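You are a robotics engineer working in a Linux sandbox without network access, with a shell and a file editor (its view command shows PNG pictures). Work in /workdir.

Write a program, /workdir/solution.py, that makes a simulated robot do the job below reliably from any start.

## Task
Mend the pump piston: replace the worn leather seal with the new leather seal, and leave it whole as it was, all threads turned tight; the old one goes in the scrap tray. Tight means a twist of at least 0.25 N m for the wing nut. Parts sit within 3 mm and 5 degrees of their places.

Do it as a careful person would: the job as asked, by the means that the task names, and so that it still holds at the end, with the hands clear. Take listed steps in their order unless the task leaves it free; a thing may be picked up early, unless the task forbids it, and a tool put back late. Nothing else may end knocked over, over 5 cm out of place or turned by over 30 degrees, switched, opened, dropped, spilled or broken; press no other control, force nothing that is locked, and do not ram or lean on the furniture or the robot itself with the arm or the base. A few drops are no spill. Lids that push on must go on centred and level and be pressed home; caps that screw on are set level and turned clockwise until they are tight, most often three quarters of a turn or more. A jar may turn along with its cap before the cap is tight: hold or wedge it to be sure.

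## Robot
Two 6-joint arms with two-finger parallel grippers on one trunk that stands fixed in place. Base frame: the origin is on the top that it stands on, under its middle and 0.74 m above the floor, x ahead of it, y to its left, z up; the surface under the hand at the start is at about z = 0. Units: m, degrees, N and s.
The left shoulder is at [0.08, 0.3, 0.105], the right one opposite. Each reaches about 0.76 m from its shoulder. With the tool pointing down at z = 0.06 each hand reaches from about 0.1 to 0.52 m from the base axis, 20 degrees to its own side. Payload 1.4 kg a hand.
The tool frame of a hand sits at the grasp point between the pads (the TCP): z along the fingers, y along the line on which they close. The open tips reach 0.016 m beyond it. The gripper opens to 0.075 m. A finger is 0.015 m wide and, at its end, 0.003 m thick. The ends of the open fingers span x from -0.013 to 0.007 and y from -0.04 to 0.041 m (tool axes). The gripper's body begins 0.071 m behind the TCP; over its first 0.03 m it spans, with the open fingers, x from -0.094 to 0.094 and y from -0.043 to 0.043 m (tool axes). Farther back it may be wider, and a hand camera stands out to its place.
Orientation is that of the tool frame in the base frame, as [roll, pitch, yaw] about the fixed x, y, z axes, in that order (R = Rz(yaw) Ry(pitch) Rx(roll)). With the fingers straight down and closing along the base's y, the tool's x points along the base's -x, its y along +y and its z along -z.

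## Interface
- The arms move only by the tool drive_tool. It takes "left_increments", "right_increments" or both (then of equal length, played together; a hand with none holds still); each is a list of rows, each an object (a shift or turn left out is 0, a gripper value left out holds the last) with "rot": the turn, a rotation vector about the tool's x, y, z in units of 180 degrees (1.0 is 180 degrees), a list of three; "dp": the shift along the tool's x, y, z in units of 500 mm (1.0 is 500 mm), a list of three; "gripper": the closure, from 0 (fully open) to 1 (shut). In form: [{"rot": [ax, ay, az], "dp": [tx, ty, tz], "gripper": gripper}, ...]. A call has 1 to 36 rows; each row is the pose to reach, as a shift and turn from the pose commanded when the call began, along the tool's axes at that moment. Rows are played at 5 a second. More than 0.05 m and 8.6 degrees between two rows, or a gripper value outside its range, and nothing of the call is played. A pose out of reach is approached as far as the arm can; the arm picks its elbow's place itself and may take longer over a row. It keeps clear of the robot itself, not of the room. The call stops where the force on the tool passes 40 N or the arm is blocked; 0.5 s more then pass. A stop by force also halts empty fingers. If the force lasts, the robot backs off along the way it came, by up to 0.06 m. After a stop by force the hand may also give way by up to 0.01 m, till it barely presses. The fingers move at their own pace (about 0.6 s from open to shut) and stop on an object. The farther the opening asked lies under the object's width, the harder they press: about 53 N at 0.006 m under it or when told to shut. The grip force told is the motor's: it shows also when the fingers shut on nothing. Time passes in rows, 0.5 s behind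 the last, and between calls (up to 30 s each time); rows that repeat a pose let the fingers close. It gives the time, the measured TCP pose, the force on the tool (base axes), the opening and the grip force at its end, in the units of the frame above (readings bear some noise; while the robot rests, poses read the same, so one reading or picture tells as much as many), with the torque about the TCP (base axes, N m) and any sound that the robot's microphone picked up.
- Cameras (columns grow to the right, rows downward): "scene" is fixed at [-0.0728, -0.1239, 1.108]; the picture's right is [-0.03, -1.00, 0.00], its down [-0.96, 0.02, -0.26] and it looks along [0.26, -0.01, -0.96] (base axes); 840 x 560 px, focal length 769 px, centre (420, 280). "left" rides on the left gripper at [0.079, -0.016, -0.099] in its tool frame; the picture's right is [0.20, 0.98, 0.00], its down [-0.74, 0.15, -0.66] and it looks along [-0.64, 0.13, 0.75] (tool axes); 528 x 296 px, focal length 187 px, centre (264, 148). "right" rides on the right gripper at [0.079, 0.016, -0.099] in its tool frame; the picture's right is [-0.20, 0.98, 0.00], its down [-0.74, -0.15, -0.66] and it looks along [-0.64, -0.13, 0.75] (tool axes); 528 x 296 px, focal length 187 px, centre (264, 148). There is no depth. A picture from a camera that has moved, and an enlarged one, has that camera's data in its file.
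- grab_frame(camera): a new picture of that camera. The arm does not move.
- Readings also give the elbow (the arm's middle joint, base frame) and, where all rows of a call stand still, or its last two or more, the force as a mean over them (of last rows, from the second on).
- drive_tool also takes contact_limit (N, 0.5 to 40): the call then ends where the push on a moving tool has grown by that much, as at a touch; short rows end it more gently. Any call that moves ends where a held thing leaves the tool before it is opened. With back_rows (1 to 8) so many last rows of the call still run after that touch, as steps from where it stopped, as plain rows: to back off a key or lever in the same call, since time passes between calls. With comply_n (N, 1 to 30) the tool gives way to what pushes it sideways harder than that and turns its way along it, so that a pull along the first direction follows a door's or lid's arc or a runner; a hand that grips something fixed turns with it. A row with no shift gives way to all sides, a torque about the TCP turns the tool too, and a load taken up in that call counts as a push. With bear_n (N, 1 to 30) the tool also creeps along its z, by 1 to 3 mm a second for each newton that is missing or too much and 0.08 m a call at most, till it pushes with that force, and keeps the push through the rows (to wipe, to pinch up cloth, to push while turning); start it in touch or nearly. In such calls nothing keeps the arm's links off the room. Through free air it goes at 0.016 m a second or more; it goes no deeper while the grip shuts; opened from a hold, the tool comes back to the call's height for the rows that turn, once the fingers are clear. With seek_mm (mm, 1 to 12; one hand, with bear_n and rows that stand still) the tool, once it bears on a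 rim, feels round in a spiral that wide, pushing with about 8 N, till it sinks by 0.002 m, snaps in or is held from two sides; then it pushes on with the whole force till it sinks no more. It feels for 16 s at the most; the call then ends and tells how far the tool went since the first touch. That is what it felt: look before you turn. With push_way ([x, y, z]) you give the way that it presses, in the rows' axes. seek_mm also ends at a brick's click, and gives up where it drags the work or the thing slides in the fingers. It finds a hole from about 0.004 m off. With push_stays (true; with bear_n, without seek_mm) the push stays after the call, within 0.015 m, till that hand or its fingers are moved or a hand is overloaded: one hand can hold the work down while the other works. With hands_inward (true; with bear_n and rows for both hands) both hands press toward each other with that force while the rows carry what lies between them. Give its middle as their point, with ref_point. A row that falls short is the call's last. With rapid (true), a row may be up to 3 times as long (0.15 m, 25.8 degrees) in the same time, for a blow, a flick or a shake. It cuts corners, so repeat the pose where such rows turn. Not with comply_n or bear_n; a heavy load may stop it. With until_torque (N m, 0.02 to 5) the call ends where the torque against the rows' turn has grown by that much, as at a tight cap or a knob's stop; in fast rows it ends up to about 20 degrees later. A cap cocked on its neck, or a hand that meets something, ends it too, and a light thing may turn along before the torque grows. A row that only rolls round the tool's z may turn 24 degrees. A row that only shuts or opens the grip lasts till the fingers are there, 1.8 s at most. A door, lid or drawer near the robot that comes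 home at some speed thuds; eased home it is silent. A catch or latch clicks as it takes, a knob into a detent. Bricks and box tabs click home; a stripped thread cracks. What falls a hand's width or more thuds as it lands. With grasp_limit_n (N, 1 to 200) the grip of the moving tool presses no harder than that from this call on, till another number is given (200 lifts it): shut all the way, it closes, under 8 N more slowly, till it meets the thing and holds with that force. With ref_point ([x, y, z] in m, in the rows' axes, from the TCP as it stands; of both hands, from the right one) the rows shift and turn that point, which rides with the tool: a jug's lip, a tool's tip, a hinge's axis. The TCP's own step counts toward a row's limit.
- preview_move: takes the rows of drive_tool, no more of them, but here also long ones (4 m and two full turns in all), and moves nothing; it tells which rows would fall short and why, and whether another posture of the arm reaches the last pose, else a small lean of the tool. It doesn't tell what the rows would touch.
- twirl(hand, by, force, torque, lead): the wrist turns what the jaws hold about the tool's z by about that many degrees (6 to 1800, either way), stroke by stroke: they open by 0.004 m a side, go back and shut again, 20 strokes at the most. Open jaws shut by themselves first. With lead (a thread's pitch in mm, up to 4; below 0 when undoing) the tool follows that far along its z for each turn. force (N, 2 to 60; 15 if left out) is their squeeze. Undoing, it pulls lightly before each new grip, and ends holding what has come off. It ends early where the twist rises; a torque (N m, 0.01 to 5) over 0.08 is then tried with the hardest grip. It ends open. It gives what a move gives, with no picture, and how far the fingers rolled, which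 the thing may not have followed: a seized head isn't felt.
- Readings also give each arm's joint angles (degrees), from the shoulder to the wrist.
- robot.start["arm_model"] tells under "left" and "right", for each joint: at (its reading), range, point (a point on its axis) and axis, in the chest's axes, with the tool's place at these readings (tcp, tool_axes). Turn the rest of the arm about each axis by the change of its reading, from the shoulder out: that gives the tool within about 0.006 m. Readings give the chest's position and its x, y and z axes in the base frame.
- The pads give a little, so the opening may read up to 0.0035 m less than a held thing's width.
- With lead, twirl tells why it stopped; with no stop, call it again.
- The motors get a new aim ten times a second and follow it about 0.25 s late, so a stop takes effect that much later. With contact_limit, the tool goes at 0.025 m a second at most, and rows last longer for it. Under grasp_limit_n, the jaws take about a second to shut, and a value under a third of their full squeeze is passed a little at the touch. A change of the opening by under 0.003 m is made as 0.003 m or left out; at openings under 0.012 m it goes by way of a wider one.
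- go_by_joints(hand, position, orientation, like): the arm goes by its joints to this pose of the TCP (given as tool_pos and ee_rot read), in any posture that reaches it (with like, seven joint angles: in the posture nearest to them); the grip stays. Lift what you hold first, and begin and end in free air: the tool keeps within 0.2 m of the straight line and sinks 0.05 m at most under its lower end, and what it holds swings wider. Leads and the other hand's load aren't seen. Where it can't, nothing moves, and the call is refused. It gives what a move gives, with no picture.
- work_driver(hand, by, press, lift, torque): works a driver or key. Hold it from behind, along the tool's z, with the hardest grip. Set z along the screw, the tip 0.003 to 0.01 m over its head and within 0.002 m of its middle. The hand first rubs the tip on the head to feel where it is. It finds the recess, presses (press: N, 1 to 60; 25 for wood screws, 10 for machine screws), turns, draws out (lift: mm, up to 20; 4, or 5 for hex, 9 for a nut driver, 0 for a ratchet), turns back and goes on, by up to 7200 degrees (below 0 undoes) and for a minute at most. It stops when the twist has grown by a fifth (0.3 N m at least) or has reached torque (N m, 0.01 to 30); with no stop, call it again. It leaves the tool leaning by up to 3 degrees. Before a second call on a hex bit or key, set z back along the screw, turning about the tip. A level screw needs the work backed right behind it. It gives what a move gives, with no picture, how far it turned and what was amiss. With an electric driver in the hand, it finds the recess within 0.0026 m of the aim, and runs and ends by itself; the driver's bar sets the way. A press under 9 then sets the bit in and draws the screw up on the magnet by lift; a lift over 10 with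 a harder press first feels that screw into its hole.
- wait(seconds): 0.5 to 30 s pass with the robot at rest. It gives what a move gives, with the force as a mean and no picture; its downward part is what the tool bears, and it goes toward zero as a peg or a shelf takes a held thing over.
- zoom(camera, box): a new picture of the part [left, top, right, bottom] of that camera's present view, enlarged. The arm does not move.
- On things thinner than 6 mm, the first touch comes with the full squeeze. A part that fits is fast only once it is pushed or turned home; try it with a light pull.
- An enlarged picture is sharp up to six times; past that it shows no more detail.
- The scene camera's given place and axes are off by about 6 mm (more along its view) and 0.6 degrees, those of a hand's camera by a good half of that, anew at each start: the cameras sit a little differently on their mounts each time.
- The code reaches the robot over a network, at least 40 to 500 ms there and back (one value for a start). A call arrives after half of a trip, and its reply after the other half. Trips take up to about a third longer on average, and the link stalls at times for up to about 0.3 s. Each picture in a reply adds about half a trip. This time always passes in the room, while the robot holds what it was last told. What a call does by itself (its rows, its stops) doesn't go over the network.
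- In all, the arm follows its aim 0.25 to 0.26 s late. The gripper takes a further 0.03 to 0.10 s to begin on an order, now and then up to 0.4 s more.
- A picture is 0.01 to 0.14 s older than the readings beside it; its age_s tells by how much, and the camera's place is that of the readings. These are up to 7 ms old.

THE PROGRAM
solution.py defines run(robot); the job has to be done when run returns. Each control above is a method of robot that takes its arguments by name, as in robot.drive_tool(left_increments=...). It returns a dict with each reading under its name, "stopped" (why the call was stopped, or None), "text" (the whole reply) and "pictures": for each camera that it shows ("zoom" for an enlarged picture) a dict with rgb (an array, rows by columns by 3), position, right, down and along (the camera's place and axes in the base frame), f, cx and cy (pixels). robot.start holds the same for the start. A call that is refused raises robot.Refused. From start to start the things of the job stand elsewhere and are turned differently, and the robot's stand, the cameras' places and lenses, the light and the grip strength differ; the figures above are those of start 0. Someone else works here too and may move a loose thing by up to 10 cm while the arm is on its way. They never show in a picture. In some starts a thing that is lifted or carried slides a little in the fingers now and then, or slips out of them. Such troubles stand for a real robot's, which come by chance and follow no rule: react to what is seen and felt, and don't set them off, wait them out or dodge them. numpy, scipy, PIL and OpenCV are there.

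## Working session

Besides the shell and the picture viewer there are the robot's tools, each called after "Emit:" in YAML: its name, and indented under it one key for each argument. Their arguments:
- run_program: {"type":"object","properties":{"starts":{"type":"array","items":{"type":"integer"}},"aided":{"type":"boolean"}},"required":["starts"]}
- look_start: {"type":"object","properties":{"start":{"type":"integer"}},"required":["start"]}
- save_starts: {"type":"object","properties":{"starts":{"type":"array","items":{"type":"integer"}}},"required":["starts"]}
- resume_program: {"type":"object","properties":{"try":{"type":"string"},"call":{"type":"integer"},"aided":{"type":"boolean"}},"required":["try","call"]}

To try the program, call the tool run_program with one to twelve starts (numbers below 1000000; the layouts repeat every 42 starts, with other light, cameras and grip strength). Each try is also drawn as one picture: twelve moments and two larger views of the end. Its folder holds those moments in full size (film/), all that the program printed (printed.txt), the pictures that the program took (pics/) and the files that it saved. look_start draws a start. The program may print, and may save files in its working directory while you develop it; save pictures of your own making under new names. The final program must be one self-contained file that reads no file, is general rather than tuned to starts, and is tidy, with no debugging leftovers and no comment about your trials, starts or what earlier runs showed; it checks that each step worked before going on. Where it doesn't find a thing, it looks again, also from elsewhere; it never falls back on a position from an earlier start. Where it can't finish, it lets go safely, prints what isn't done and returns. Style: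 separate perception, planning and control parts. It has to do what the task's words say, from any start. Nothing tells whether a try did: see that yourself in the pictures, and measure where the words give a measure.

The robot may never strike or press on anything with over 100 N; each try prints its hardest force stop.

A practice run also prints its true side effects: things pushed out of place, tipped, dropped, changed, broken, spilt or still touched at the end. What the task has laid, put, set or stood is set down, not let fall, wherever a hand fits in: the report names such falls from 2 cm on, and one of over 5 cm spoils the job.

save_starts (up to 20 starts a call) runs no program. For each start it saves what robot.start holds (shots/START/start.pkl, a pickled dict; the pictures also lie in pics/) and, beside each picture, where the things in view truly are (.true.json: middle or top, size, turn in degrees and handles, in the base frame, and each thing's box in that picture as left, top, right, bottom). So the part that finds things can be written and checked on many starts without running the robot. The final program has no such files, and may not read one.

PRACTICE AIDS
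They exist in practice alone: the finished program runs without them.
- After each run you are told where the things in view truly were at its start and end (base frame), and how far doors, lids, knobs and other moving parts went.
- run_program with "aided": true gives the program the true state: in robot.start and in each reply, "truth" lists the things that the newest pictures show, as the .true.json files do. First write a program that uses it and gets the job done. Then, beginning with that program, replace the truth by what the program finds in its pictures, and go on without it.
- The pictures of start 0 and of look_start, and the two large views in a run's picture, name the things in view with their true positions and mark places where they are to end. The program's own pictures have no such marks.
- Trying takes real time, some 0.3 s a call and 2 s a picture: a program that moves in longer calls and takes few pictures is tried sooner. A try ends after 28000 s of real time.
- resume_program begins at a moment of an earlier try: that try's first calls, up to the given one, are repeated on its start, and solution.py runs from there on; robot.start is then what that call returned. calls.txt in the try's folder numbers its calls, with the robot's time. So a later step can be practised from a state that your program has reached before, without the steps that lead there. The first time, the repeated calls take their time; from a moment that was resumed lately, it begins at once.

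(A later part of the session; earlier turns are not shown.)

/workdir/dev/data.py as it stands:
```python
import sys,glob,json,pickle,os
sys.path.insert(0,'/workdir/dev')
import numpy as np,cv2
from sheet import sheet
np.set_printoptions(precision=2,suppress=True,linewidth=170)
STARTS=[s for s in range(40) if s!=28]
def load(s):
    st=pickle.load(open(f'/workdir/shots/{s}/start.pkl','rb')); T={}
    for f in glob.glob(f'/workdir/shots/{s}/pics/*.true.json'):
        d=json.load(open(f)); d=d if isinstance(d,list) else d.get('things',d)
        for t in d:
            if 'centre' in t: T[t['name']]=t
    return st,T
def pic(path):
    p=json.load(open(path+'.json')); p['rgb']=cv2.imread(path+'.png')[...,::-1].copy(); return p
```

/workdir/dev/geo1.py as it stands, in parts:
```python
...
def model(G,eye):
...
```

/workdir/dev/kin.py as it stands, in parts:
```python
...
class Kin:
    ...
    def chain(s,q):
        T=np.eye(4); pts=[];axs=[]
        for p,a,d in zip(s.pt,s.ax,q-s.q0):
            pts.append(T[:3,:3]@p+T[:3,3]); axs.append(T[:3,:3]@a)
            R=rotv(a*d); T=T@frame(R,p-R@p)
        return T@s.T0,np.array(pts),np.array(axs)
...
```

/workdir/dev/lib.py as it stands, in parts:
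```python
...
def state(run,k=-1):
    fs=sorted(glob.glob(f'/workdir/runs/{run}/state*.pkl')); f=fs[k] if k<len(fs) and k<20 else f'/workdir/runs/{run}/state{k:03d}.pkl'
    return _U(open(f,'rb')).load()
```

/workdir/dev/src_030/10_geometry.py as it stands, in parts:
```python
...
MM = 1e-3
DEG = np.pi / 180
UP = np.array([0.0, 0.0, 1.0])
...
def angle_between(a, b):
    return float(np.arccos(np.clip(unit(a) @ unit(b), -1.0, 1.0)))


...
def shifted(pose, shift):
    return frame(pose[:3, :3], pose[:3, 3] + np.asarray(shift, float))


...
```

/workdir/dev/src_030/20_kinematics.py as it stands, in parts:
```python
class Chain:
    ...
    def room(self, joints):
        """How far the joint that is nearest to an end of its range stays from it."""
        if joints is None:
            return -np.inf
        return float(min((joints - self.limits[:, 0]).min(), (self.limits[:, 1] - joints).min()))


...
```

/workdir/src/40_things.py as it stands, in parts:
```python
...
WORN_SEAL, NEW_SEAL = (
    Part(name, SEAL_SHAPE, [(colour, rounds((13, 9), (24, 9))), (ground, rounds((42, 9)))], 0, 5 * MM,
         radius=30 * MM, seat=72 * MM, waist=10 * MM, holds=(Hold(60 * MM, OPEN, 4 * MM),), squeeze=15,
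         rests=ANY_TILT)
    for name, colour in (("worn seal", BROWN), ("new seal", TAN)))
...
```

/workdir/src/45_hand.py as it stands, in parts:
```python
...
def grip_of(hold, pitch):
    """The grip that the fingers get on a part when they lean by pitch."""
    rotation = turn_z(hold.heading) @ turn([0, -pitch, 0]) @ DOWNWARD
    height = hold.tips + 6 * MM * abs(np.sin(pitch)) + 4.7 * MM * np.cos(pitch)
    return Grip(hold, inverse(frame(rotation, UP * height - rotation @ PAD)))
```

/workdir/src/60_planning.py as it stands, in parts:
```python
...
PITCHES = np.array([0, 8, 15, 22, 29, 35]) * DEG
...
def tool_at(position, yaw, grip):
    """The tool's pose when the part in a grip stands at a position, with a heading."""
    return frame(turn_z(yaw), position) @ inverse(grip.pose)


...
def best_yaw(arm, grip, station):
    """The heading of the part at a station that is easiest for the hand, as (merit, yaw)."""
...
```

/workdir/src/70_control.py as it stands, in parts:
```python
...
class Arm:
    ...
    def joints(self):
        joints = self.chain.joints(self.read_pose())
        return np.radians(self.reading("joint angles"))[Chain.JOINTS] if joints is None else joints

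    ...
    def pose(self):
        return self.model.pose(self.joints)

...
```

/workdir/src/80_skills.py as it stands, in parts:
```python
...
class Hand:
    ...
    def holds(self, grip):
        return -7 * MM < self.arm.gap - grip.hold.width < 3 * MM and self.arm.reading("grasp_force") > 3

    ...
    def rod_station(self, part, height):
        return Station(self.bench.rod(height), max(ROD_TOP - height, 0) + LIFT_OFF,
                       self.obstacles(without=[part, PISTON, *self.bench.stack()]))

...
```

```bash
cd /workdir/dev && ls ../runs/040_start53/state* | tr '\n' ' ' | sed 's/...runs.040_start53.state//g'; cat > t.py <<'E'
from lib import *
np.set_printoptions(precision=1,suppress=True,linewidth=150)
job=state('040_start53',164); h=job.hands[1]; a=h.arm
print(a.joints/DEG, a.chain.limits.T/DEG)
for dz in (0,20,40,63,73):
    j=a.model.joints(shifted(a.pose,UP*dz*MM)); print(dz, None if j is None else j/DEG, a.chain.room(j)/DEG)
print('pitch',angle_between(a.pose[:3,2],-UP)/DEG)
g=grip_of(WORN_SEAL.holds[0],15*DEG); st=h.rod_station(WORN_SEAL,72*MM)
print(best_yaw(a,g,st), st.rise)
for z in (0,st.rise):
    print(a.model.joints(tool_at(st.position+UP*z,1.007,g))/DEG)
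for p in PITCHES: print(round(p/DEG),best_yaw(a,grip_of(WORN_SEAL.holds[0],p),st))
E
python3 t.py
```

```text
000.pkl 015.pkl 111.pkl 126.pkl 140.pkl 164.pkl 171.pkl 190.pkl 219.pkl 258.pkl 299.pkl 332.pkl 411.pkl 416.pkl [56.1 37.  60.7 68.4 91.3 -1.1] [[-148.  -88.   20.  -88.    2. -118.]
 [ 173.  118.  146.   88.  178.  118.]]
0 [56.1 37.  60.8 68.4 91.3 -1.1] 19.5787960805227
20 [56.1 37.9 54.7 73.6 91.3 -1.1] 14.38871809408109
40 [56.1 39.6 47.  79.5 91.3 -1.1] 8.513448817771383
63 [56.1 43.6 34.4 88.1 91.3 -1.1] -0.1408277985063478
73 [56.1 47.6 24.4 94.1 91.3 -1.1] -6.113180419741026
pitch 14.345006597629297
(np.float64(0.07305004229838506), np.float64(1.0068292910442094)) 0.063
[55.8 35.9 63.1 66.5 91.1 -1.4]
[55.8 41.2 39.3 84.9 91.1 -1.4]
0 (-1.0, np.float64(2.577625617839106))
8 (-1.0, np.float64(2.577625617839106))
15 (np.float64(0.07305004229838506), np.float64(1.0068292910442094))
22 (np.float64(1.0), np.float64(1.0068292910442094))
29 (np.float64(1.0), np.float64(1.0068292910442094))
35 (np.float64(1.0), np.float64(1.0068292910442094))
```

```bash
cd /workdir; ls; wc -l src/*.py; cat src/55_finding.py
```

```text
build.sh
dev
log.txt
mont.py
pics
runs
shots
solution.py
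src
start0
summ.py
view
    14 src/00_head.py
    90 src/10_geometry.py
   107 src/20_kinematics.py
   159 src/30_shapes.py
   196 src/40_things.py
    60 src/45_hand.py
   201 src/50_view.py
   150 src/55_finding.py
   309 src/60_planning.py
   189 src/70_control.py
   343 src/80_skills.py
   154 src/85_nut.py
   356 src/90_job.py
  2328 total


LEAST_SUPPORT, CLEAR_SUPPORT = 0.45, 0.75
ON_TABLE = np.r_[20 * MM, 20 * MM, 3 * MM, 0.8 * DEG, 0.8 * DEG, 15 * DEG]
ASLANT = np.r_[20 * MM, 20 * MM, 5 * MM, 8 * DEG, 8 * DEG, 15 * DEG]


def spread_of(thing, spread):
    """Keeps a round thing from turning about its own axis in a fit."""
    return spread if thing.symmetry else np.r_[spread[:5], 0.01 * DEG]


def turned(pose, angles):
    return [pose @ frame(turn_z(angle * DEG)) for angle in angles]


def surroundings(thing, pose, margin=20 * MM):
    """The corners of a box around a thing, for a view to take in."""
    points = edge_points(thing)
    spans = zip(points.min(0) - margin, points.max(0) + margin)
    return apply(pose, list(itertools.product(*spans)))


def colour_score(view, thing, rotation, positions):
    """How well a thing's colours, and the table around it, show at each of some positions."""
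    shares = [view.likeness(colour, positions[:, None] + points @ rotation.T).mean(1)
              for colour, points in thing.probes]
    return np.prod(shares, axis=0) ** (1 / len(shares))


def sweep(view, thing, centre, radius, cover):
    """The likeliest poses of a thing on the table around centre, by colour and change, the best first."""
    steps = np.arange(-radius, radius + MM, thing.grid)
    spots = np.array(list(itertools.product(steps, steps, [0.0]))) + centre * [1, 1, 0]
    spots = spots[(np.linalg.norm(spots - centre, axis=1) <= radius) & (spots[:, 0] > 0.03)]
    spots = spots[view.inside(view.project(spots), -60 if thing is LEAFLET else 0)]
    spots = spots[np.linalg.norm(spots - view.eye, axis=1) < 3.2 * MM * view.focal]
    if isinstance(thing, Part):
        spots = spots[~cover.hides(spots + UP * 16 * MM, view.eye)]
    yaws = np.arange(0, thing.symmetry - DEG, 10 * DEG) if thing.symmetry else [0.0]
    scores = np.array([colour_score(view, thing, turn_z(yaw), spots) for yaw in yaws])
    if isinstance(thing, Part) and view.earlier:
        scores += 0.5 * view.likeness(change, spots + UP * 9 * MM)
    for _ in range(6):
        if scores.max(initial=0) < 0.35:
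            break
        yaw, spot = np.unravel_index(scores.argmax(), scores.shape)
        yield frame(turn_z(yaws[yaw]), spots[spot])
        scores[:, np.linalg.norm(spots - spots[spot], axis=1) < 5 * thing.grid] = 0


def merit_of(fit):
    return fit.support * min(1.0, 2 * fit.seen)


def fit_on_table(view, thing, guess, cover, shape=None):
    """A thing about where it is guessed to rest, as (merit, thing, pose)."""
    if thing is TRAY:
        view, groups = view.reds(), [range(-20, 21, 5), range(70, 111, 5)]
    elif isinstance(thing, Part):
        groups = [range(0, int(thing.symmetry / DEG) or 1, 10)]
    else:
        groups = [range(-20, 21, 5)]
    fits = [match(view, shape or thing.shape, turned(guess, turns), spread_of(thing, ON_TABLE), cover,
                  reach=4 * thing.grid) for turns in groups]
    fit = max(fits, key=lambda found: found.support ** 2 * found.seen)
    return merit_of(fit), thing, fit.pose


def fit_fallen(view, form, guess, cover):
    """A part that lies about as in a toppled form, as (merit, form, pose). If it is round, it may
    lean on something, and the form is given the tilt that shows. Seen edge on, it counts for less."""
    part = form.part
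    if part.symmetry or not form.symmetry:
        return fit_on_table(view, form, guess, cover)
    guesses = [pose @ form.lie for pose in turned(guess, range(0, 360, 15))]
    fit = match(view, part.shape, guesses, ASLANT, cover, reach=4 * part.grid)
    axis = fit.pose[:3, 2]
    merit = merit_of(fit) * min(0.5 + 1.7 * abs(axis @ unit(view.eye - fit.pose[:3, 3])), 1.0)
    tilt = 5 * round(angle_between(axis, UP) / DEG / 5)
    if tilt < 10:
        return merit, part, fit.pose
    form = toppled(part, tilt if tilt <= 170 else 180, 0)
    rotation = turn_z(heading(axis))
    return merit, form, frame(rotation, fit.pose[:3, 3] - rotation @ form.lie[:3, 3])


def sight_on_table(view, thing, guess, cover, shape=None):
    """A thing, or another form of it that shows clearly better, with its pose; or None."""
    sightings = [fit_on_table(view, thing, guess, cover, shape)]
    if isinstance(thing, Part) and sightings[0][0] < CLEAR_SUPPORT:
        part = upright(thing)
        if part is not thing:
            sightings.append(fit_on_table(view, part, guess, cover))
        for rest in part.rests:
            merit, form, pose = fit_fallen(view, toppled(part, *rest), guess, cover)
            sightings.append((merit - 0.1, form, pose))
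    merit, form, pose = max(sightings, key=lambda sighting: sighting[0])
    return (form, pose) if merit > LEAST_SUPPORT else None


def search(picture, thing, centre, radius, cover, shape=None):
    """Looks for a thing's colours around centre, then closely for its shape. Gives what it sights.

    picture gives a view, enlarged onto some points if it is given any."""
    for guess in sweep(picture(), thing, centre, radius, cover):
        sighting = sight_on_table(picture(surroundings(thing, guess, 30 * MM)), thing, guess, cover, shape)
        if sighting:
            return sighting
    return None


def sight_fingers(view, tool, gap):
    """The true pose of the tool, from its fingertips in a hand's view."""
    sight = unit(tool[:3, 3] - view.eye)
    guesses = [shifted(tool, sight * depth * MM) for depth in range(-12, 13, 4)]
    return match(view, finger_edges(gap), guesses, np.r_[[5 * MM] * 3, [0.01 * DEG] * 3], reach=12 * MM)


def sight_piston(view, shape, expected, cover, rough):
    """The piston in a hand's view. With rough, the arm's own errors are still unknown."""
    if not rough:
        return match(view, shape, [expected], np.r_[[4 * MM] * 3, [0.6 * DEG] * 3], cover, 12 * MM, swing=True)
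    sight = unit(expected[:3, 3] - view.eye)
    guesses = [pose for depth in (-30, -15, 0, 15, 30)
               for pose in turned(shifted(expected, sight * depth * MM), (-8, -4, 0, 4, 8))]
    return match(view, shape, guesses, np.r_[[20 * MM] * 3, [5 * DEG] * 3], cover, 55 * MM, swing=True)


def sight_on_rod(view, part, foot, heights, yaws, cover):
    """A part on the rod, whose foot is given, near one of some heights and headings."""
    guesses = [frame(turn_z(yaw), foot + UP * height) for height in heights for yaw in yaws]
    loose = np.r_[0.7 * MM, 0.7 * MM, 4 * MM, 1 * DEG, 1 * DEG, 10 * DEG]
    fit = match(view, part.shape, guesses, spread_of(part, loose), cover, reach=1 * MM)
    on_axis = frame(turn_z(heading(fit.pose[:3, 0])), np.r_[foot[:2], fit.pose[2, 3]])
    strict = loose * [0.04, 0.04, 1, 0.05, 0.05, 1]
    return Match(align(view, part.shape, on_axis, spread_of(part, strict), cover).pose, fit.support, fit.seen)


def sight_held(view, part, expected, tool, cover):
    """A part in the fingers, which may have slid or swivelled there."""
    pivot = apply(tool, PAD)
    spread = spread_of(part, np.r_[[4 * MM] * 3, [4 * DEG] * 3])
    fit = match(view, part.shape, [expected], spread, cover, reach=5 * MM)
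    if fit.support > LEAST_SUPPORT + 0.05:
        return fit
    guesses = [frame(turn(tool[:3, 1] * swivel * DEG), pivot - UP * drop * MM) @ shifted(expected, -pivot)
               for swivel in range(-30, 31, 10) for drop in (-4, 0, 4, 8)]
    return max(fit, match(view, part.shape, guesses, spread, cover, reach=10 * MM), key=lambda m: m.support)
```

```bash
cd /workdir; cat src/60_planning.py
```

```text
# ======================================================================== planning

JOINT_MARGIN = 2.5 * DEG
LINK_RADIUS = 40 * MM
LIFT_OFF = 8 * MM
HOVER = 55 * MM
NUT_GRIP = grip_of(BY_WINGS, 10 * DEG)
PITCHES = np.array([0, 8, 15, 22, 29, 35]) * DEG
BACKWARD_PITCHES = np.array([-12, -24, -35]) * DEG


class Bench:
    """What is known to stand where."""

    def __init__(self):
        self.poses = {}
        self.lost = set()
        self.views = []
        self.vacancy = Shape()

    def rod(self, height=0.0):
        return self.poses[PISTON][:3, 3] + UP * height

    def height_of(self, part):
        return self.poses[part][2, 3] - self.rod()[2]

    def stack(self):
        """The parts that are on the rod, from the lowest up."""
        parts = [thing for thing, pose in self.poses.items() if isinstance(thing, Part)
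                 and np.linalg.norm((pose[:3, 3] - self.rod())[:2]) < 10 * MM]
        return sorted(parts, key=self.height_of)

    def is_seated(self, part):
        return part in self.stack() and abs(self.height_of(part) - part.seat) < 2 * MM

    def is_in_tray(self, part):
        if part not in self.poses:
            return False
        place = apply(inverse(self.poses[TRAY]), self.poses[part][:3, 3])
        return bool((np.abs(place) < np.array([32, 42, 18]) * MM).all())

    def piston_shape(self, without=()):
        """The piston with the parts that are on it, in its own frame."""
        origin = inverse(self.poses[PISTON])
        return Group([PISTON.shape, *((part.shape, origin @ self.poses[part])
                                      for part in self.stack() if part not in (*without, *self.lost))])

    def stand(self, thing, pose):
        """Notes a thing as resting level, in place of whatever was known of it."""
        for known in [known for known in self.poses if upright(known) is upright(thing)]:
            del self.poses[known]
            self.lost.discard(known)
        self.poses[thing] = frame(turn_z(heading(pose[:3, 0])), pose[:3, 3])

    def shape(self, without=()):
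        return Group([(TRAY_WALLS if thing is TRAY else thing.shape, pose)
                      for thing, pose in self.poses.items() if thing not in without])

    def cover(self, thing):
        """What can hide a thing or be taken for it; for a lost one, also where it is known not to be."""
        carried = self.stack() if thing is PISTON and PISTON in self.poses else []
        vacancy = [self.vacancy] if isinstance(thing, Part) and thing in self.lost else []
        return Group([self.shape(without=[thing, *carried, *self.lost]), *vacancy])

    def is_bare(self, spot, radius):
        """Whether some view has shown nothing but table around a spot."""
        points = spot + rounds((0, 0), (radius / MM / 2, 0), (radius / MM, 0))
        return any(np.percentile(view.likeness(GREEN, points), 5) > 0.35 for view in self.views)


def arm_shape(arm, joints, radius=50):
    points, tool = arm.chain.walk(joints)[1], arm.model.pose(joints)
    links = [(Tube(0, radius, -40, np.linalg.norm(end - start) / MM + 40),
              frame(turn_between(UP, end - start), start)) for start, end in zip(points[1:3], points[2:4])]
    return Group([*links, *((Block(corners), tool) for corners in hand_blocks(OPEN))])


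def stowed_joints(arm):
    """The posture in which an arm is out of the way, swung to its own side."""
    return np.array([80 * np.sign(arm.chain.base[1] * arm.chain.axes[0, 2]), -28, 105, 74, 90, 0]) * DEG


def fixtures(arms):
    """The camera's post and the arms' feet."""
    foot = Group([Tube(0, 60, 0, 150), box((-44, 44), (-108, 108), (0, 25))])
    return Group([Tube(0, 50, 0, 65), Tube(0, 30, 0, 400),
                  *((foot, frame(None, arm.chain.base * [1, 1, 0])) for arm in arms)])


def clearance(arm, path, obstacles, gap, load=None):
    """For each set of joint angles, how far the arm and its load stay from the obstacles."""
    points = hand_points(round(gap, 2))
    points = points if load is None else np.vstack([points, load])
    shares = np.linspace(0, 1, 6)[:, None]
    hands, links = [], []
    for joints in path:
        pivots = arm.chain.walk(joints + arm.model.errors[:6])[1]
        hands.append(apply(arm.model.pose(joints), points))
        links.append(np.vstack([pivots[2] + (pivots[1] - pivots[2]) * shares / 2,
                                pivots[2] + (pivots[3] - pivots[2]) * shares, pivots[4]]))
    near_hand = obstacles.distance(np.vstack(hands)).reshape(len(path), -1).min(1)
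    near_links = obstacles.distance(np.vstack(links)).reshape(len(path), -1).min(1)
    return np.minimum(near_hand, near_links - LINK_RADIUS)


def ease(arm, poses, obstacles, gap, margin=4 * MM):
    """How easily the tool takes all of some poses: 1 at best, below 0 where it cannot."""
    path = [arm.model.joints(pose) for pose in poses]
    room = min(map(arm.chain.room, path)) - JOINT_MARGIN
    if room < 0:
        return -1.0
    spare = clearance(arm, path, obstacles, gap).min() - margin
    return min(room / (8 * DEG), spare / (20 * MM), 1.0)


def bearing(arm, position):
    return heading(position - arm.chain.base)


def tool_at(position, yaw, grip):
    """The tool's pose when the part in a grip stands at a position, with a heading."""
    return frame(turn_z(yaw), position) @ inverse(grip.pose)


@dataclass
class Station:
    """A place where a part is taken or left, with the way straight up from it that has to be free.
    yaws are the only headings allowed, if the part is not round."""

    position: np.ndarray
    rise: float
    obstacles: Shape
    yaws: list = None


def best_yaw(arm, grip, station):
    """The heading of the part at a station that is easiest for the hand, as (merit, yaw)."""
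    ahead = bearing(arm, station.position)
    options = []
    for yaw in station.yaws or ahead - grip.hold.heading + np.arange(-90, 91, 15) * DEG:
        poses = [tool_at(station.position + UP * height, yaw, grip) for height in (0, station.rise)]
        merit = ease(arm, poses, station.obstacles, grip.hold.opening)
        options.append((merit * (1 - 0.2 * abs(wrap(yaw - ahead, np.pi))) if merit > 0 else merit, yaw))
    return max(options)


def steadiness(arm, position):
    """From 1 down: the farther out the arm works, the more it sags and strays."""
    return float(np.clip((0.62 - np.linalg.norm((position - arm.chain.base)[:2])) / 0.2, 0.1, 1.0))


def carry_merit(arm, grip, source, goal):
    """How well a grip serves at both ends of a carry; 0 where it does not."""
    merit = min(best_yaw(arm, grip, station)[0] for station in (source, goal))
    return np.sqrt(max(merit, 0)) * min(steadiness(arm, station.position) for station in (source, goal))


def clears_table(grip, gap, depth):
    """Whether the hand stays over the table where the part in a grip rests on it. The fingertips,
    which may touch, are allowed some depth."""
    points = hand_points(round(gap, 2))
    least = np.interp(points[:, 2], [-71 * MM, 16 * MM], [7 * MM, -depth])
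    return bool((apply(inverse(grip.pose), points)[:, 2] > least).all())


def grips_on_fallen(lying):
    """Grips on a toppled part by its holds; if it is round, also by its usual one and by its faces."""
    part = lying.part
    for hold, pitch in itertools.product(lying.holds, range(-40, 46, 5)):
        yield grip_of(hold, pitch * DEG)
    if part.symmetry:
        return
    for yaw, pitch in itertools.product(range(0, 360, 30), PITCHES[::2]):
        grip = grip_of(replace(part.holds[0], heading=yaw * DEG), pitch)
        yield Grip(grip.hold, grip.pose @ inverse(lying.lie))
    thickness = edge_points(part)[:, 2].max()
    on_edge = frame(turn([0, np.pi / 2, 0]), [-thickness / 2, 0, 0])
    for yaw, pitch in itertools.product((90, -90), range(-45, 46, 15)):
        grip = grip_of(Hold(thickness, thickness + 20 * MM, -3 * MM, yaw * DEG), pitch * DEG)
        yield Grip(grip.hold, grip.pose @ on_edge @ inverse(lying.lie))


def righting_moves(arm, lying, station):
    """Ways to turn a toppled part toward upright. Each is its merit, the grip on the part, the form
    that the part has when it is set down, and the same grip on that form."""
    for grip in grips_on_fallen(lying):
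        merit = best_yaw(arm, grip, station)[0] if clears_table(grip, grip.hold.opening, 3 * MM) else 0
        if merit <= 0:
            continue
        for swing in {min(swing, lying.tilt) for swing in (85, 75, 65, 52, 40, 20, 0)}:
            raised = toppled(lying.part, lying.tilt - swing, lying.roll)
            raised_grip = Grip(grip.hold, grip.pose @ lying.lie @ inverse(raised.lie))
            if clears_table(raised_grip, grip.hold.width + 12 * MM, 9 * MM):
                lean = max(angle_between(g.pose[:3, 2], -UP) for g in (grip, raised_grip))
                level_jaws = (1 - abs(raised_grip.pose[1, 2])) ** 3
                gain = np.exp(-max(raised.tilt - 15, 0) / 35) * (1 - 0.3 * lean) * level_jaws
                yield merit ** 0.3 * steadiness(arm, station.position) * gain, grip, raised, raised_grip


def leaned(arm, pose, pivot, angle):
    """A pose tipped about a pivot, so that the fingers point farther out from the arm's base."""
    rotation = turn(np.cross(along(bearing(arm, pivot)), UP) * angle)
    return frame(rotation, pivot) @ shifted(pose, -pivot)


def turning_pose(arm, position, yaw, grip):
    """The tool's pose on the nut, leaning out just as far as the wrist's range demands."""
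    level = pose = tool_at(position, yaw, grip)
    lean = 0.0
    for _ in range(4):
        joints = arm.model.joints(pose)
        excess = 5 * DEG if joints is None else joints[3] - arm.chain.limits[3, 1] + JOINT_MARGIN
        lean = np.clip(lean + excess / 1.1, 0, 14 * DEG)
        pose = leaned(arm, level, position + UP * NUT.waist, lean)
    return pose


def strain_at_nut(arm, rod):
    """How far the hand has to lean for half turns of the nut; infinite where it cannot make them."""
    poses = [turning_pose(arm, rod + UP * ROD_TOP, bearing(arm, rod) + swing, NUT_GRIP)
             for swing in np.linspace(-90, 90, 7) * DEG]
    if min(arm.chain.room(arm.model.joints(pose)) for pose in poses) < JOINT_MARGIN / 2:
        return np.inf
    return max(angle_between((pose @ NUT_GRIP.pose)[:3, 2], UP) for pose in poses)


def viewpoint(arm, target, aside, distance, obstacles, margin=25 * MM):
    """The steepest safe pose from which the hand's camera sees a target: straight below the
    fingers if they are empty and there is room for that, else to one side of them."""
    rotation = turn_z(bearing(arm, target) + aside) @ DOWNWARD
    offset = arm.mount[:3, 3]
    leans, own_side = np.arange(0, 50, 5) * DEG, np.sign(offset[1])
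    below = [] if arm.part else [(lean, (-0.38, -offset[1] / distance, 1)) for lean in leans]
    beside = itertools.product(leans, [(-0.55, 0.55 * own_side, 1), (-0.38, -0.85 * own_side, 1)])
    for lean, sight in [*below, *beside]:
        pose = frame(rotation, target - rotation @ (offset + unit(sight) * distance))
        pose = leaned(arm, pose, target, lean)
        if pose[2, 3] > 65 * MM and ease(arm, [pose], obstacles, OPEN, margin) > 0:
            return pose
    return None


def joint_path(corners):
    """Steps of joint angles from corner to corner, at a pace that suits a row each."""
    path = []
    for start, end in zip(corners, corners[1:]):
        longest = np.abs((end - start) * [1.3, 1.3, 1.1, 1, 1, 1]).max()
        path.extend(np.linspace(start, end, int(np.ceil(longest / (7 * DEG))) + 1)[1:])
    return path


def routes(start, goal):
    """Corners of ways between two sets of joint angles, the most direct first: raised at the
    shoulder by more and more, and then also swung aside at the base."""
    swing, lift = np.eye(6)[:2] * [[DEG], [-DEG]]
    for first, last in sorted(itertools.product((0, 5, 10, 17, 26, 38), repeat=2), key=sum):
        yield [start, start + first * lift, goal + last * lift, goal]
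    for aside, height in itertools.product((20, -20, 40, -40), (10, 26)):
        first, last = start + height * lift, goal + height * lift
        yield [start, first, first + aside * swing, last + aside * swing, last, goal]


def plan_transit(arm, goal, obstacles, gap, load=None):
    """A path of joint angles to the goal's that keeps clear of the obstacles, or None."""
    start = arm.joints
    obstacles = Group([obstacles, box((-2000, 2000), (-2000, 2000), (-500, 0))])
    ends = clearance(arm, [start, goal], obstacles, gap, load)
    wanted = 25 * MM if len(arm.model.sightings) < 3 else 14 * MM
    best = (-np.inf, None)
    for corners in routes(start, goal):
        path = joint_path(corners) or [goal]
        tips = np.array([arm.model.pose(joints)[:3, 3] for joints in [start, *path]])
        allowed = [end - 2 * MM + 0.15 * np.linalg.norm(tips[1:] - tip, axis=1)
                   for end, tip in zip(ends, tips[[0, -1]])]
        spare = (clearance(arm, path, obstacles, gap, load) - np.minimum(np.minimum(*allowed), wanted)).min()
        if spare >= 0:
            return path
        best = max(best, (spare, path), key=lambda option: option[0])
    return best[1] if best[0] > -wanted / 2 else None


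def parking_spots(bench, arm, part, obstacles):
    """Bare places near the rod where a part can wait for an arm, the handiest first."""
    steps = np.arange(-0.28, 0.281, 0.02)
    spots = np.array(list(itertools.product(steps, steps, [0.0]))) + bench.rod() * [1, 1, 0]
    spots = spots[obstacles.distance(spots + UP * 8 * MM) > part.radius + 40 * MM]
    out = np.linalg.norm((spots - arm.chain.base)[:, :2], axis=1)
    cost = np.linalg.norm(spots - bench.rod(), axis=1) + 1.5 * np.maximum(np.abs(out - 0.31) - 0.05, 0)
    grip = grip_of(upright(part).holds[0], 15 * DEG)
    for spot in spots[np.argsort(cost)]:
        if bench.is_bare(spot, part.radius + 20 * MM):
            if ease(arm, [tool_at(spot, bearing(arm, spot), grip)], obstacles, grip.hold.opening) > 0.8:
                yield spot


def nut_headings(arm, spot, obstacles):
    """The headings in which the nut may stand at a spot for an arm to take it by its wings."""
    yaws = [yaw for yaw in bearing(arm, spot) + np.arange(-90, 91, 15) * DEG
            if best_yaw(arm, NUT_GRIP, Station(spot, 30 * MM, obstacles, [yaw]))[0] > 0.5]
    return yaws + [yaw + np.pi for yaw in yaws]


def tray_stations(bench, arm, obstacles):
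    """Places on the tray's floor for the worn seal, from the middle toward the arm."""
    tray = bench.poses[TRAY]
    toward = np.clip(tray[:3, :3].T @ -along(bearing(arm, tray[:3, 3])) * 25, [-10, -18, 0], [10, 18, 0]) * MM
    return [Station(apply(tray, toward * share + UP * TRAY_FLOOR), 40 * MM, obstacles) for share in (0, 0.5, 1)]
```

```bash
cd /workdir; cat src/70_control.py src/80_skills.py
```

```text
# ======================================================================== control

class Setback(Exception):
    """A step did not work out."""


def by_way(way):
    """Indexes a table that has a row for each way of turning and a column for each joint."""
    return (way > 0).astype(int), np.arange(6)


class Arm:
    """One arm. Its joints are soft and stick, so commands lead the motion by the friction."""

    FRICTION = np.array([[0.4, 1.15, 1.2, 1.15, 1.15, 1.0], [0.4, 0.85, 0.85, 1.15, 1.15, 1.0]]) * DEG
    FINE_JOINTS = [1, 3, 4]

    def __init__(self, robot, side):
        self.robot, self.side = robot, side
        self.chain = Chain(robot.start, side)
        self.model = Calibration(self.chain)
        self.readings = robot.start
        self.camera = Camera(robot, side)
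        self.mount = inverse(self.read_pose()) @ self.camera.whole.pose
        self.command = None
        self.lead = self.FRICTION.copy()
        self.breakaway = np.full((2, 6), 1.7 * DEG)
        self.part = self.grip = None

    def reading(self, name):
        return self.readings[f"{self.side}_{name}"]

    def read_pose(self):
        rotation = Rotation.from_euler("xyz", self.reading("ee_rot"), degrees=True).as_matrix()
        return frame(rotation, self.reading("tool_pos"))

    @property
    def joints(self):
        joints = self.chain.joints(self.read_pose())
        return np.radians(self.reading("joint angles"))[Chain.JOINTS] if joints is None else joints

    @property
    def pose(self):
        return self.model.pose(self.joints)

    @property
    def gap(self):
        return self.reading("finger_gap")

    def solve(self, pose):
        joints = self.model.joints(pose)
        if self.chain.room(joints) < 0:
            raise Setback(f"a pose is out of the {self.side} arm's reach")
        return joints

    def within_range(self, joints):
        return np.clip(joints, self.chain.limits[:, 0] + 0.8 * DEG, self.chain.limits[:, 1] - 0.8 * DEG)

    def forget_command(self):
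        """The robot resets both arms' aims when either is stopped; the next move sets this one anew."""
        self.command = None

    def relax(self):
        """Aims the arm at where it stands: it stops pressing, and its aim is known."""
        joints = self.within_range(self.joints)
        pose = self.chain.pose(joints)
        angles = Rotation.from_matrix(pose[:3, :3]).as_euler("xyz", degrees=True)
        self.readings = self.robot.go_by_joints(hand=self.side, position=pose[:3, 3].tolist(),
                                                orientation=angles.tolist())
        self.command = joints

    def rows_between(self, start, end, rapid):
        """Joint angles from start to end, in as few rows as the robot accepts."""
        change = difference(self.chain.pose(end), self.chain.pose(start)) / (3 if rapid else 1)
        size = max(np.linalg.norm(change[:3]) / (45 * MM), np.linalg.norm(change[3:]) / (8.3 * DEG))
        return list(np.linspace(start, end, int(size) + 2)[1:])

    def play(self, aims, gap=None, **options):
        """Commands joint angles row by row. Gives the reason if the robot stopped short."""
        if self.command is None:
            self.relax()
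        aims = [self.command, *map(self.within_range, aims)]
        aims = [row for start, end in zip(aims, aims[1:])
                for row in self.rows_between(start, end, options.get("rapid"))]
        closure = {} if gap is None else {"gripper": float(np.clip(1 - gap / OPEN, 0, 1))}
        for first in range(0, len(aims), 36):
            origin, rotation, rows = inverse(self.chain.pose(self.command)), np.zeros(3), []
            for self.command in aims[first:first + 36]:
                step = origin @ self.chain.pose(self.command)
                rotation = rotvec_near(step[:3, :3], rotation)
                rows.append({"dp": (step[:3, 3] / 0.5).tolist(), "rot": (rotation / np.pi).tolist(), **closure})
            self.readings = self.robot.drive_tool(**{f"{self.side}_increments": rows}, **options)
            stopped = self.readings["stopped"]
            if stopped or "out of reach" in self.readings["text"]:
                self.forget_command()
                return stopped or "out of reach"
        return None

    def glide(self, path, free=True, **options):
        """Follows a path of joint angles. A move through free air also teaches the friction."""
        anchor, way, run, aims = self.joints, np.zeros(6), np.zeros(6), []
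        for joints in path:
            step = np.where(np.abs(joints - anchor) > 0.2 * DEG, joints - anchor, 0.0)
            run = np.where(step * run < 0, step, run + step)
            anchor, way = anchor + step, np.sign(run)
            aims.append(joints + way * self.lead[by_way(way)])
        stopped = self.play([*aims, aims[-1], path[-1]], **options)
        if free and not stopped:
            shortfall = (path[-1] - self.joints) * way * (np.abs(run) > 1.5 * DEG)
            self.lead[by_way(way)] += 0.4 * shortfall
            self.lead = np.clip(self.lead, 0.4 * self.FRICTION, 1.6 * self.FRICTION)
        return stopped

    def straight(self, pose, step=12 * MM):
        """The joint angles along a straight line to a pose."""
        start = self.pose
        change = difference(pose, start)
        count = int(max(np.linalg.norm(change[:3]) / step, np.linalg.norm(change[3:]) / (5 * DEG))) + 1
        return [self.solve(displaced(start, change * (i + 1) / count)) for i in range(count)]

    def trim(self, point, target, tolerance):
        """Nudges a point of the tool frame onto a target, by pulses that just unstick the joints."""
        fine = self.FINE_JOINTS
        for _ in range(8):
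            before, pose = self.joints, self.pose
            miss = target - apply(pose, point)
            if np.linalg.norm(miss * [1, 1, 0.5]) < tolerance:
                break
            jacobian = self.chain.jacobian(before + self.model.errors[:6])
            levers = (jacobian[:3].T + np.cross(jacobian[3:].T, pose[:3, :3] @ point))[fine]
            need = np.zeros(6)
            need[fine] = np.linalg.solve(levers.T, miss)
            need[fine] *= np.linalg.norm(levers * need[fine, None] * [1, 1, 0.5], axis=1) > tolerance / 2
            need = np.clip(need, -0.8 * DEG, 0.8 * DEG)
            way = np.sign(need)
            side = by_way(way)
            stopped = self.play([before + way * self.breakaway[side] + 1.5 * need, before + need / 2])
            if stopped:
                return stopped
            shortfall = (need - (self.joints - before)) * way
            self.breakaway[side] = np.clip(self.breakaway[side] + 1.3 * shortfall, 0.9 * DEG, 3 * DEG)
        return None

    def sinking_way(self, position):
        """How a point that the tool carries shifts for each unit that the arm sinks."""
        _, points, axes = self.chain.walk(self.joints + self.model.errors[:6])
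        way = np.cross(axes[1], position - points[1])
        return -way / way[2]

    def sink(self, depth):
        """Goes down, or up, by the shoulder alone; the other joints stay stuck and so hold the aim."""
        start = self.joints
        rate = self.chain.jacobian(start)[2, 1]
        return self.glide(np.linspace(start, start - np.eye(6)[1] * depth / rate, 3)[1:], free=False)

    def set_gap(self, gap, **options):
        """Opens or shuts the fingers, while the arm stays where it is and stops pressing."""
        return self.play([self.joints] * 2, gap=gap, **options)

    def shut(self, squeeze):
        """Closes the fingers and waits until they press with about that force."""
        stopped = self.play([self.joints] * 5, gap=0.0, grasp_limit_n=squeeze)
        for _ in range(4):
            if stopped or self.reading("grasp_force") > 0.55 * squeeze:
                break
            stopped = self.play([self.command], gap=0.0)
        return stopped

    @property
    def load_pose(self):
        return self.pose @ self.grip.pose

    def load_points(self):
        """Points around the held part, in the tool frame."""
        if self.part is None:
            return None
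        radius = self.part.radius / MM
        return apply(self.grip.pose, rounds((radius, 0), (radius / 2, 0), (radius, 15)))

    def cover(self):
        """What of the hand and its load stands in its camera's way."""
        load = [(self.part.shape, self.load_pose)] if self.part else []
        return Group([(fingers_shape(self.gap), self.pose), *load])

    def picture(self, points=None):
        """A view from the hand's camera, enlarged onto some points if they are given."""
        return self.camera.picture(self.pose @ self.mount, points)


# ======================================================================== skills

class Hand:
    """What one arm can do at the bench, with its camera to guide it."""

    LOOKOUT = np.array([0, -28, 105, 85, 90, 0]) * DEG
    CALIBRATION_VIEWS = [(0, 270), (45, 250), (85, 220), (-85, 220), (-45, 240), (0, 220),
                         (25, 290), (-25, 290), (65, 200), (-65, 200)]

    def __init__(self, arm, other, bench):
        self.arm, self.bench = arm, bench
        self.fixtures = Group([fixtures([arm, other]), arm_shape(other, stowed_joints(other), radius=72)])
        self.stowed = self.knows_fingers = False

    # ---- moving

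    def obstacles(self, without=()):
        """What to keep clear of. The other arm is always stowed while this one works."""
        return Group([self.bench.shape(without), self.fixtures])

    def check(self, stopped):
        """Raises a setback if a move was cut short or the held part is gone."""
        arm = self.arm
        if arm.part and not self.holds(arm.grip):
            part, arm.part = arm.part, None
            self.bench.stand(part, arm.load_pose)
            self.bench.lost.add(part)
            raise Setback(f"the {part.name} left the fingers")
        if stopped:
            raise Setback(f"the {arm.side} arm stopped: {stopped}")

    def holds(self, grip):
        return -7 * MM < self.arm.gap - grip.hold.width < 3 * MM and self.arm.reading("grasp_force") > 3

    def way_to(self, goal, gap=OPEN):
        """A free path to a pose, or to a set of joint angles; None if there is none."""
        arm = self.arm
        goal = arm.solve(goal) if goal.ndim == 2 else goal
        return plan_transit(arm, goal, self.obstacles(), arm.gap if arm.part else gap, arm.load_points())

    def travel(self, goal, gap=OPEN):
        arm, path = self.arm, self.way_to(goal, gap)
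        if path is None:
            raise Setback(f"the {arm.side} arm finds no free way")
        self.stowed = False
        self.check(arm.glide(path, gap=None if arm.part else gap))

    def slide(self, pose, step=12 * MM, free=False):
        self.check(self.arm.glide(self.arm.straight(pose, step), free))

    def fold(self, joints):
        """Draws the arm in above everything on the bench, to a posture in which it stays there."""
        arm = self.arm
        if arm.model.sightings:
            return self.travel(joints)
        raised = arm.joints if arm.pose[2, 3] > 0.22 else arm.joints - np.eye(6)[1] * 15 * DEG
        corners = [arm.joints, raised, np.r_[arm.joints[0], joints[1:]], joints]
        self.stowed = False
        self.check(arm.glide(joint_path(corners)))

    def stow(self):
        """Swings the arm out to its side, clear of the bench and of the other arm."""
        if not self.stowed:
            self.fold(stowed_joints(self.arm))
            self.stowed = True
            self.arm.forget_command()

    def clear_of(self, pose, way, distance):
        """A pose shifted some way, by as much of a distance as the arm reaches."""
        arm = self.arm
        poses = [shifted(pose, way * share) for share in np.linspace(distance, 0, 12)]
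        return next((p for p in poses if arm.chain.room(arm.model.joints(p)) > JOINT_MARGIN), pose)

    def backed_off(self, pose):
        return self.clear_of(pose, -pose[:3, 2], HOVER)

    def lift(self, height):
        """Raises the held part at least until its foot is that high."""
        arm = self.arm
        self.slide(self.clear_of(shifted(arm.pose, UP * (height - arm.load_pose[2, 3])), UP, 10 * MM))
        for _ in range(3):
            if arm.load_pose[2, 3] < height - MM:
                self.check(arm.sink(arm.load_pose[2, 3] - height - 3 * MM))

    def retreat(self):
        """Gets the hand out of whatever it was doing: empty fingers open, a held part goes up."""
        arm = self.arm
        arm.relax()
        if arm.part:
            on_rod = np.linalg.norm((arm.load_pose[:3, 3] - self.bench.rod())[:2]) < 40 * MM
            height = ROD_TOP + LIFT_OFF if on_rod else 40 * MM
            if arm.load_pose[2, 3] < height:
                self.lift(height)
        elif arm.pose[2, 3] < 50 * MM or clearance(arm, [arm.joints], self.obstacles(), arm.gap)[0] < 12 * MM:
            arm.set_gap(min(arm.gap + 25 * MM, OPEN))
            self.slide(self.backed_off(arm.pose))

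    def view_from_above(self, target, distance, asides=(0, 30, -30, 60, -60)):
        for aside in asides:
            pose = viewpoint(self.arm, target, aside * DEG, distance, self.obstacles())
            if pose is not None:
                self.travel(pose)
                return True
        return False

    # ---- looking

    def calibrate(self):
        """Learns the arm's errors from views of the piston with the wrist turned in many ways."""
        arm = self.arm
        for aside, distance in self.CALIBRATION_VIEWS:
            if len(arm.model.sightings) >= 6 and self.knows_fingers:
                break
            if not self.view_from_above(self.bench.rod(60 * MM), distance * MM, [aside]):
                continue
            rough = len(arm.model.sightings) < 3
            view = arm.picture() if rough or not self.knows_fingers else self.piston_picture()
            if not self.knows_fingers:
                fingers = sight_fingers(view, arm.pose, arm.gap)
                if fingers.support < 0.75:
                    continue
                arm.mount, self.knows_fingers = inverse(fingers.pose) @ view.pose, True
                view.pose = arm.pose @ arm.mount
            self.locate_rod(view, rough=rough)
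        if len(arm.model.sightings) < 3:
            self.bench.lost.add(PISTON)
            raise Setback(f"the {arm.side} hand cannot make out the piston")

    def piston_picture(self):
        return self.arm.picture(apply(self.bench.poses[PISTON], lattice((-55, 55), (-75, 75), (0, 150))))

    def locate_rod(self, view, without=(), rough=False):
        """Where the rod's foot is for this arm as it stands, or None. Good views teach the arm."""
        arm, piston = self.arm, self.bench.poses[PISTON]
        fit = sight_piston(view, self.bench.piston_shape(without), piston, arm.cover(), rough)
        if fit.support < 0.5:
            return None
        top = frame(None, UP * ROD_TOP)
        seen = inverse(arm.pose) @ fit.pose @ top
        if fit.seen > 0.7 and all(np.abs(arm.joints - old).max() > 3 * DEG for old, *_ in arm.model.sightings):
            arm.model.learn(arm.joints, seen, piston @ top)
            view.pose = arm.pose @ arm.mount
        return (arm.pose @ seen)[:3, 3] - UP * ROD_TOP

    def see_rod(self, without=()):
        """A new view of the piston, and the rod's foot in it."""
        for _ in range(2):
            view = self.piston_picture()
            foot = self.locate_rod(view, without)
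            if foot is not None:
                return view, foot
        self.bench.lost.add(PISTON)
        raise Setback("the piston is not where it was")

    def see_on_rod(self, part, heights, yaws=(0.0,), least=LEAST_SUPPORT):
        """The rod's foot and the pose of a part on the rod, which is None if it does not show."""
        bench = self.bench
        view, foot = self.see_rod(without=[part])
        below = bench.piston_shape(without=[part]), frame(bench.poses[PISTON][:3, :3], foot)
        fit = sight_on_rod(view, part, foot, heights, yaws, Group([self.arm.cover(), below]))
        if fit.support < least:
            return foot, None
        bench.stand(part, frame(fit.pose[:3, :3], bench.rod(fit.pose[2, 3] - foot[2])))
        return foot, fit.pose

    def see_held(self, view=None):
        """Measures how the part lies in the fingers. Tells whether it showed."""
        arm = self.arm
        view = view or arm.picture(surroundings(arm.part, arm.load_pose, 12 * MM))
        fingers = Group([(fingers_shape(arm.gap), arm.pose)])
        fit = sight_held(view, arm.part, arm.load_pose, arm.pose, fingers)
        if fit.support > LEAST_SUPPORT:
            arm.grip = Grip(arm.grip.hold, inverse(arm.pose) @ fit.pose)
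        return fit.support > LEAST_SUPPORT

    def see_rod_and_held(self):
        """The rod's foot, from a view that also shows how the part lies in the fingers."""
        view, foot = self.see_rod()
        if not (self.see_held(view) or self.see_held()):
            raise Setback(f"the {self.arm.part.name} does not show in the fingers")
        return foot

    def see_on_table(self, thing):
        """Looks for a thing where it should be, then all around. Gives the form in which it shows."""
        arm, bench = self.arm, self.bench
        expected, cover = bench.poses[thing], Group([arm.cover(), bench.cover(thing)])
        sighting = None
        if thing is not TRAY:
            sighting = sight_on_table(arm.picture(surroundings(thing, expected)), thing, expected, cover)
        sighting = sighting or search(arm.picture, upright(thing), expected[:3, 3], 0.16, cover)
        if sighting is None:
            bench.lost.add(thing)
            return None
        form, pose = sighting
        bench.stand(form, shifted(pose, -UP * pose[2, 3]) if thing is TRAY else pose)
        return form

    # ---- taking and leaving

    def station_of(self, part):
        """Where a part is to be taken from."""
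        pose = self.bench.poses[part]
        yaws = list(heading(pose[:3, 0]) + np.arange(0, 2 * np.pi, part.symmetry)) if part.symmetry else None
        if part in self.bench.stack():
            return self.rod_station(part, self.bench.height_of(part))
        return Station(pose[:3, 3], 30 * MM, self.obstacles(without=[part]), yaws)

    def rod_station(self, part, height):
        return Station(self.bench.rod(height), max(ROD_TOP - height, 0) + LIFT_OFF,
                       self.obstacles(without=[part, PISTON, *self.bench.stack()]))

    def heading_at(self, part, grip, station):
        merit, yaw = best_yaw(self.arm, grip, station)
        if merit < 0:
            raise Setback(f"the {self.arm.side} hand has no room for the {part.name}")
        return yaw

    def close_on(self, part, position, yaw, grip):
        """Goes in along the fingers, and grips a part that stands at a position."""
        arm = self.arm
        target = tool_at(position, yaw, grip)
        self.slide(shifted(target, UP * 6 * MM), free=True)
        self.check(arm.trim(grip.pose[:3, 3], position - arm.sinking_way(position) * 6 * MM, 1.2 * MM))
        for _ in range(3):
            height = (arm.pose @ grip.pose)[2, 3] - position[2]
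            if height > 2 * MM:
                self.check(arm.sink(height))
        stopped = arm.shut(part.squeeze)
        if stopped or not self.holds(grip):
            arm.set_gap(grip.hold.opening)
            self.slide(self.backed_off(target))
            self.bench.lost.add(part)
            raise Setback(f"the fingers missed the {part.name}")
        held = inverse(arm.pose) @ frame(turn_z(yaw), position)
        arm.part, arm.grip = part, Grip(grip.hold, shifted(held, [0, (grip.pose - held)[1, 3], 0]))
        del self.bench.poses[part]

    def take(self, part, grip):
        """Takes a part off the rod or off the table, and lifts it clear."""
        for _ in range(4):
            station = self.station_of(part)
            yaw, swerve = self.heading_at(part, grip, station), 0.0
            self.travel(self.backed_off(tool_at(station.position, yaw, grip)), grip.hold.opening)
            if part in self.bench.stack():
                position = self.see_rod()[1] + UP * self.bench.height_of(part)
            elif self.see_on_table(part) is part:
                position = self.bench.poses[part][:3, 3]
                if part.symmetry:
                    swerve = wrap(heading(self.bench.poses[part][:3, 0]) - yaw, part.symmetry)
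            else:
                raise Setback(f"the {part.name} is not as it was")
            if np.linalg.norm(position - station.position) < 12 * MM and abs(swerve) < 12 * DEG:
                break
        self.close_on(part, position, yaw + swerve, grip)
        self.lift(position[2] + station.rise)

    def let_go(self):
        arm = self.arm
        part, arm.part = arm.part, None
        self.bench.stand(part, arm.load_pose)
        self.check(arm.set_gap(arm.grip.hold.width + 12 * MM))
        self.slide(self.backed_off(arm.pose))

    def lower(self, position, yaw):
        """Brings the held part down until it rests at a position. Tells whether it got there."""
        arm = self.arm
        for press in np.array([2.5, 6.0]) * MM:
            self.slide(tool_at(position - UP * press, yaw, arm.grip), step=7 * MM)
            if arm.load_pose[2, 3] - position[2] < 3.5 * MM:
                return True
        return arm.load_pose[2, 3] - position[2] < 9 * MM

    def above(self, station, yaw):
        """The pose in which the held part hovers over a station."""
        return self.clear_of(tool_at(station.position + UP * station.rise, yaw, self.arm.grip), UP, 10 * MM)

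    def set_down(self, station):
        """Stands the held part on the table or on the tray's floor, and sees it stand there."""
        arm, part = self.arm, self.arm.part
        yaw = self.heading_at(part, arm.grip, station)
        self.travel(self.above(station, yaw))
        self.see_held()
        if not self.lower(station.position, yaw):
            raise Setback(f"something is in the way of the {part.name}")
        self.let_go()
        if not self.see_on_table(part):
            raise Setback(f"the {part.name} does not show where it was set down")

    def put_down_anyhow(self):
        """Lowers the held part until it touches whatever is below it, and lets go."""
        arm = self.arm
        arm.glide(arm.straight(shifted(arm.pose, -UP * (arm.load_pose[2, 3] + 5 * MM))), False, contact_limit=12)
        self.let_go()

    # ---- the rod

    def is_on_rod(self, foot):
        """Whether the rod, whose foot is given, has entered the held part's hole."""
        offset = self.arm.load_pose[:3, 3] - foot
        return offset[2] < ROD_TOP - 2 * MM and np.linalg.norm(offset[:2]) < 3 * MM

    def line_up(self, yaw):
        """Brings the held part's hole to where it will sink onto the rod's end. Gives the rod's foot."""
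        arm = self.arm
        for _ in range(6):
            foot = self.see_rod_and_held()
            hole, end = arm.load_pose[:3, 3], foot + UP * ROD_TOP
            way, height = arm.sinking_way(hole), hole[2] - end[2]
            miss, tilt = np.linalg.norm(hole + way * height - end), angle_between(arm.load_pose[:3, 2], UP)
            if miss < 0.7 * MM and 0.5 * MM < height < 6 * MM and tilt < 2.5 * DEG or self.is_on_rod(foot):
                break
            target = end - way * 3 * MM
            if np.linalg.norm(target - hole) > 3.5 * MM or tilt > 2 * DEG:
                self.slide(tool_at(target + UP * MM, yaw, arm.grip), free=True)
            self.check(arm.trim(arm.grip.pose[:3, 3], target, 0.4 * MM))
        return foot

    def start_on_rod(self, yaw, depth):
        """Gets the held part's hole onto the rod's end, by some depth. Gives the rod's foot."""
        arm, part = self.arm, self.arm.part
        self.travel(self.clear_of(tool_at(self.bench.rod(ROD_TOP + LIFT_OFF), yaw, arm.grip), UP, 10 * MM))
        for _ in range(4):
            foot = self.line_up(yaw)
            self.check(arm.sink(arm.load_pose[2, 3] - foot[2] - ROD_TOP + depth + 2 * MM))
            foot = self.see_rod_and_held()
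            if self.is_on_rod(foot):
                return foot
            arm.relax()
            self.lift(foot[2] + ROD_TOP + 2 * MM)
        raise Setback(f"the {part.name} does not go onto the rod")

    def put_on_rod(self):
        """Slides the held part down the rod to its seat, and sees that it lies there."""
        arm, part = self.arm, self.arm.part
        yaw = self.heading_at(part, arm.grip, self.rod_station(part, part.seat))
        foot = self.start_on_rod(yaw, 5 * MM)
        self.lower(foot + UP * part.seat, yaw)
        self.let_go()
        _, pose = self.see_on_rod(part, part.seat + np.array([0, 4, 8]) * MM)
        if pose is None or not self.bench.is_seated(part):
            self.bench.lost.add(part)
            raise Setback(f"the {part.name} is not on its seat")
```

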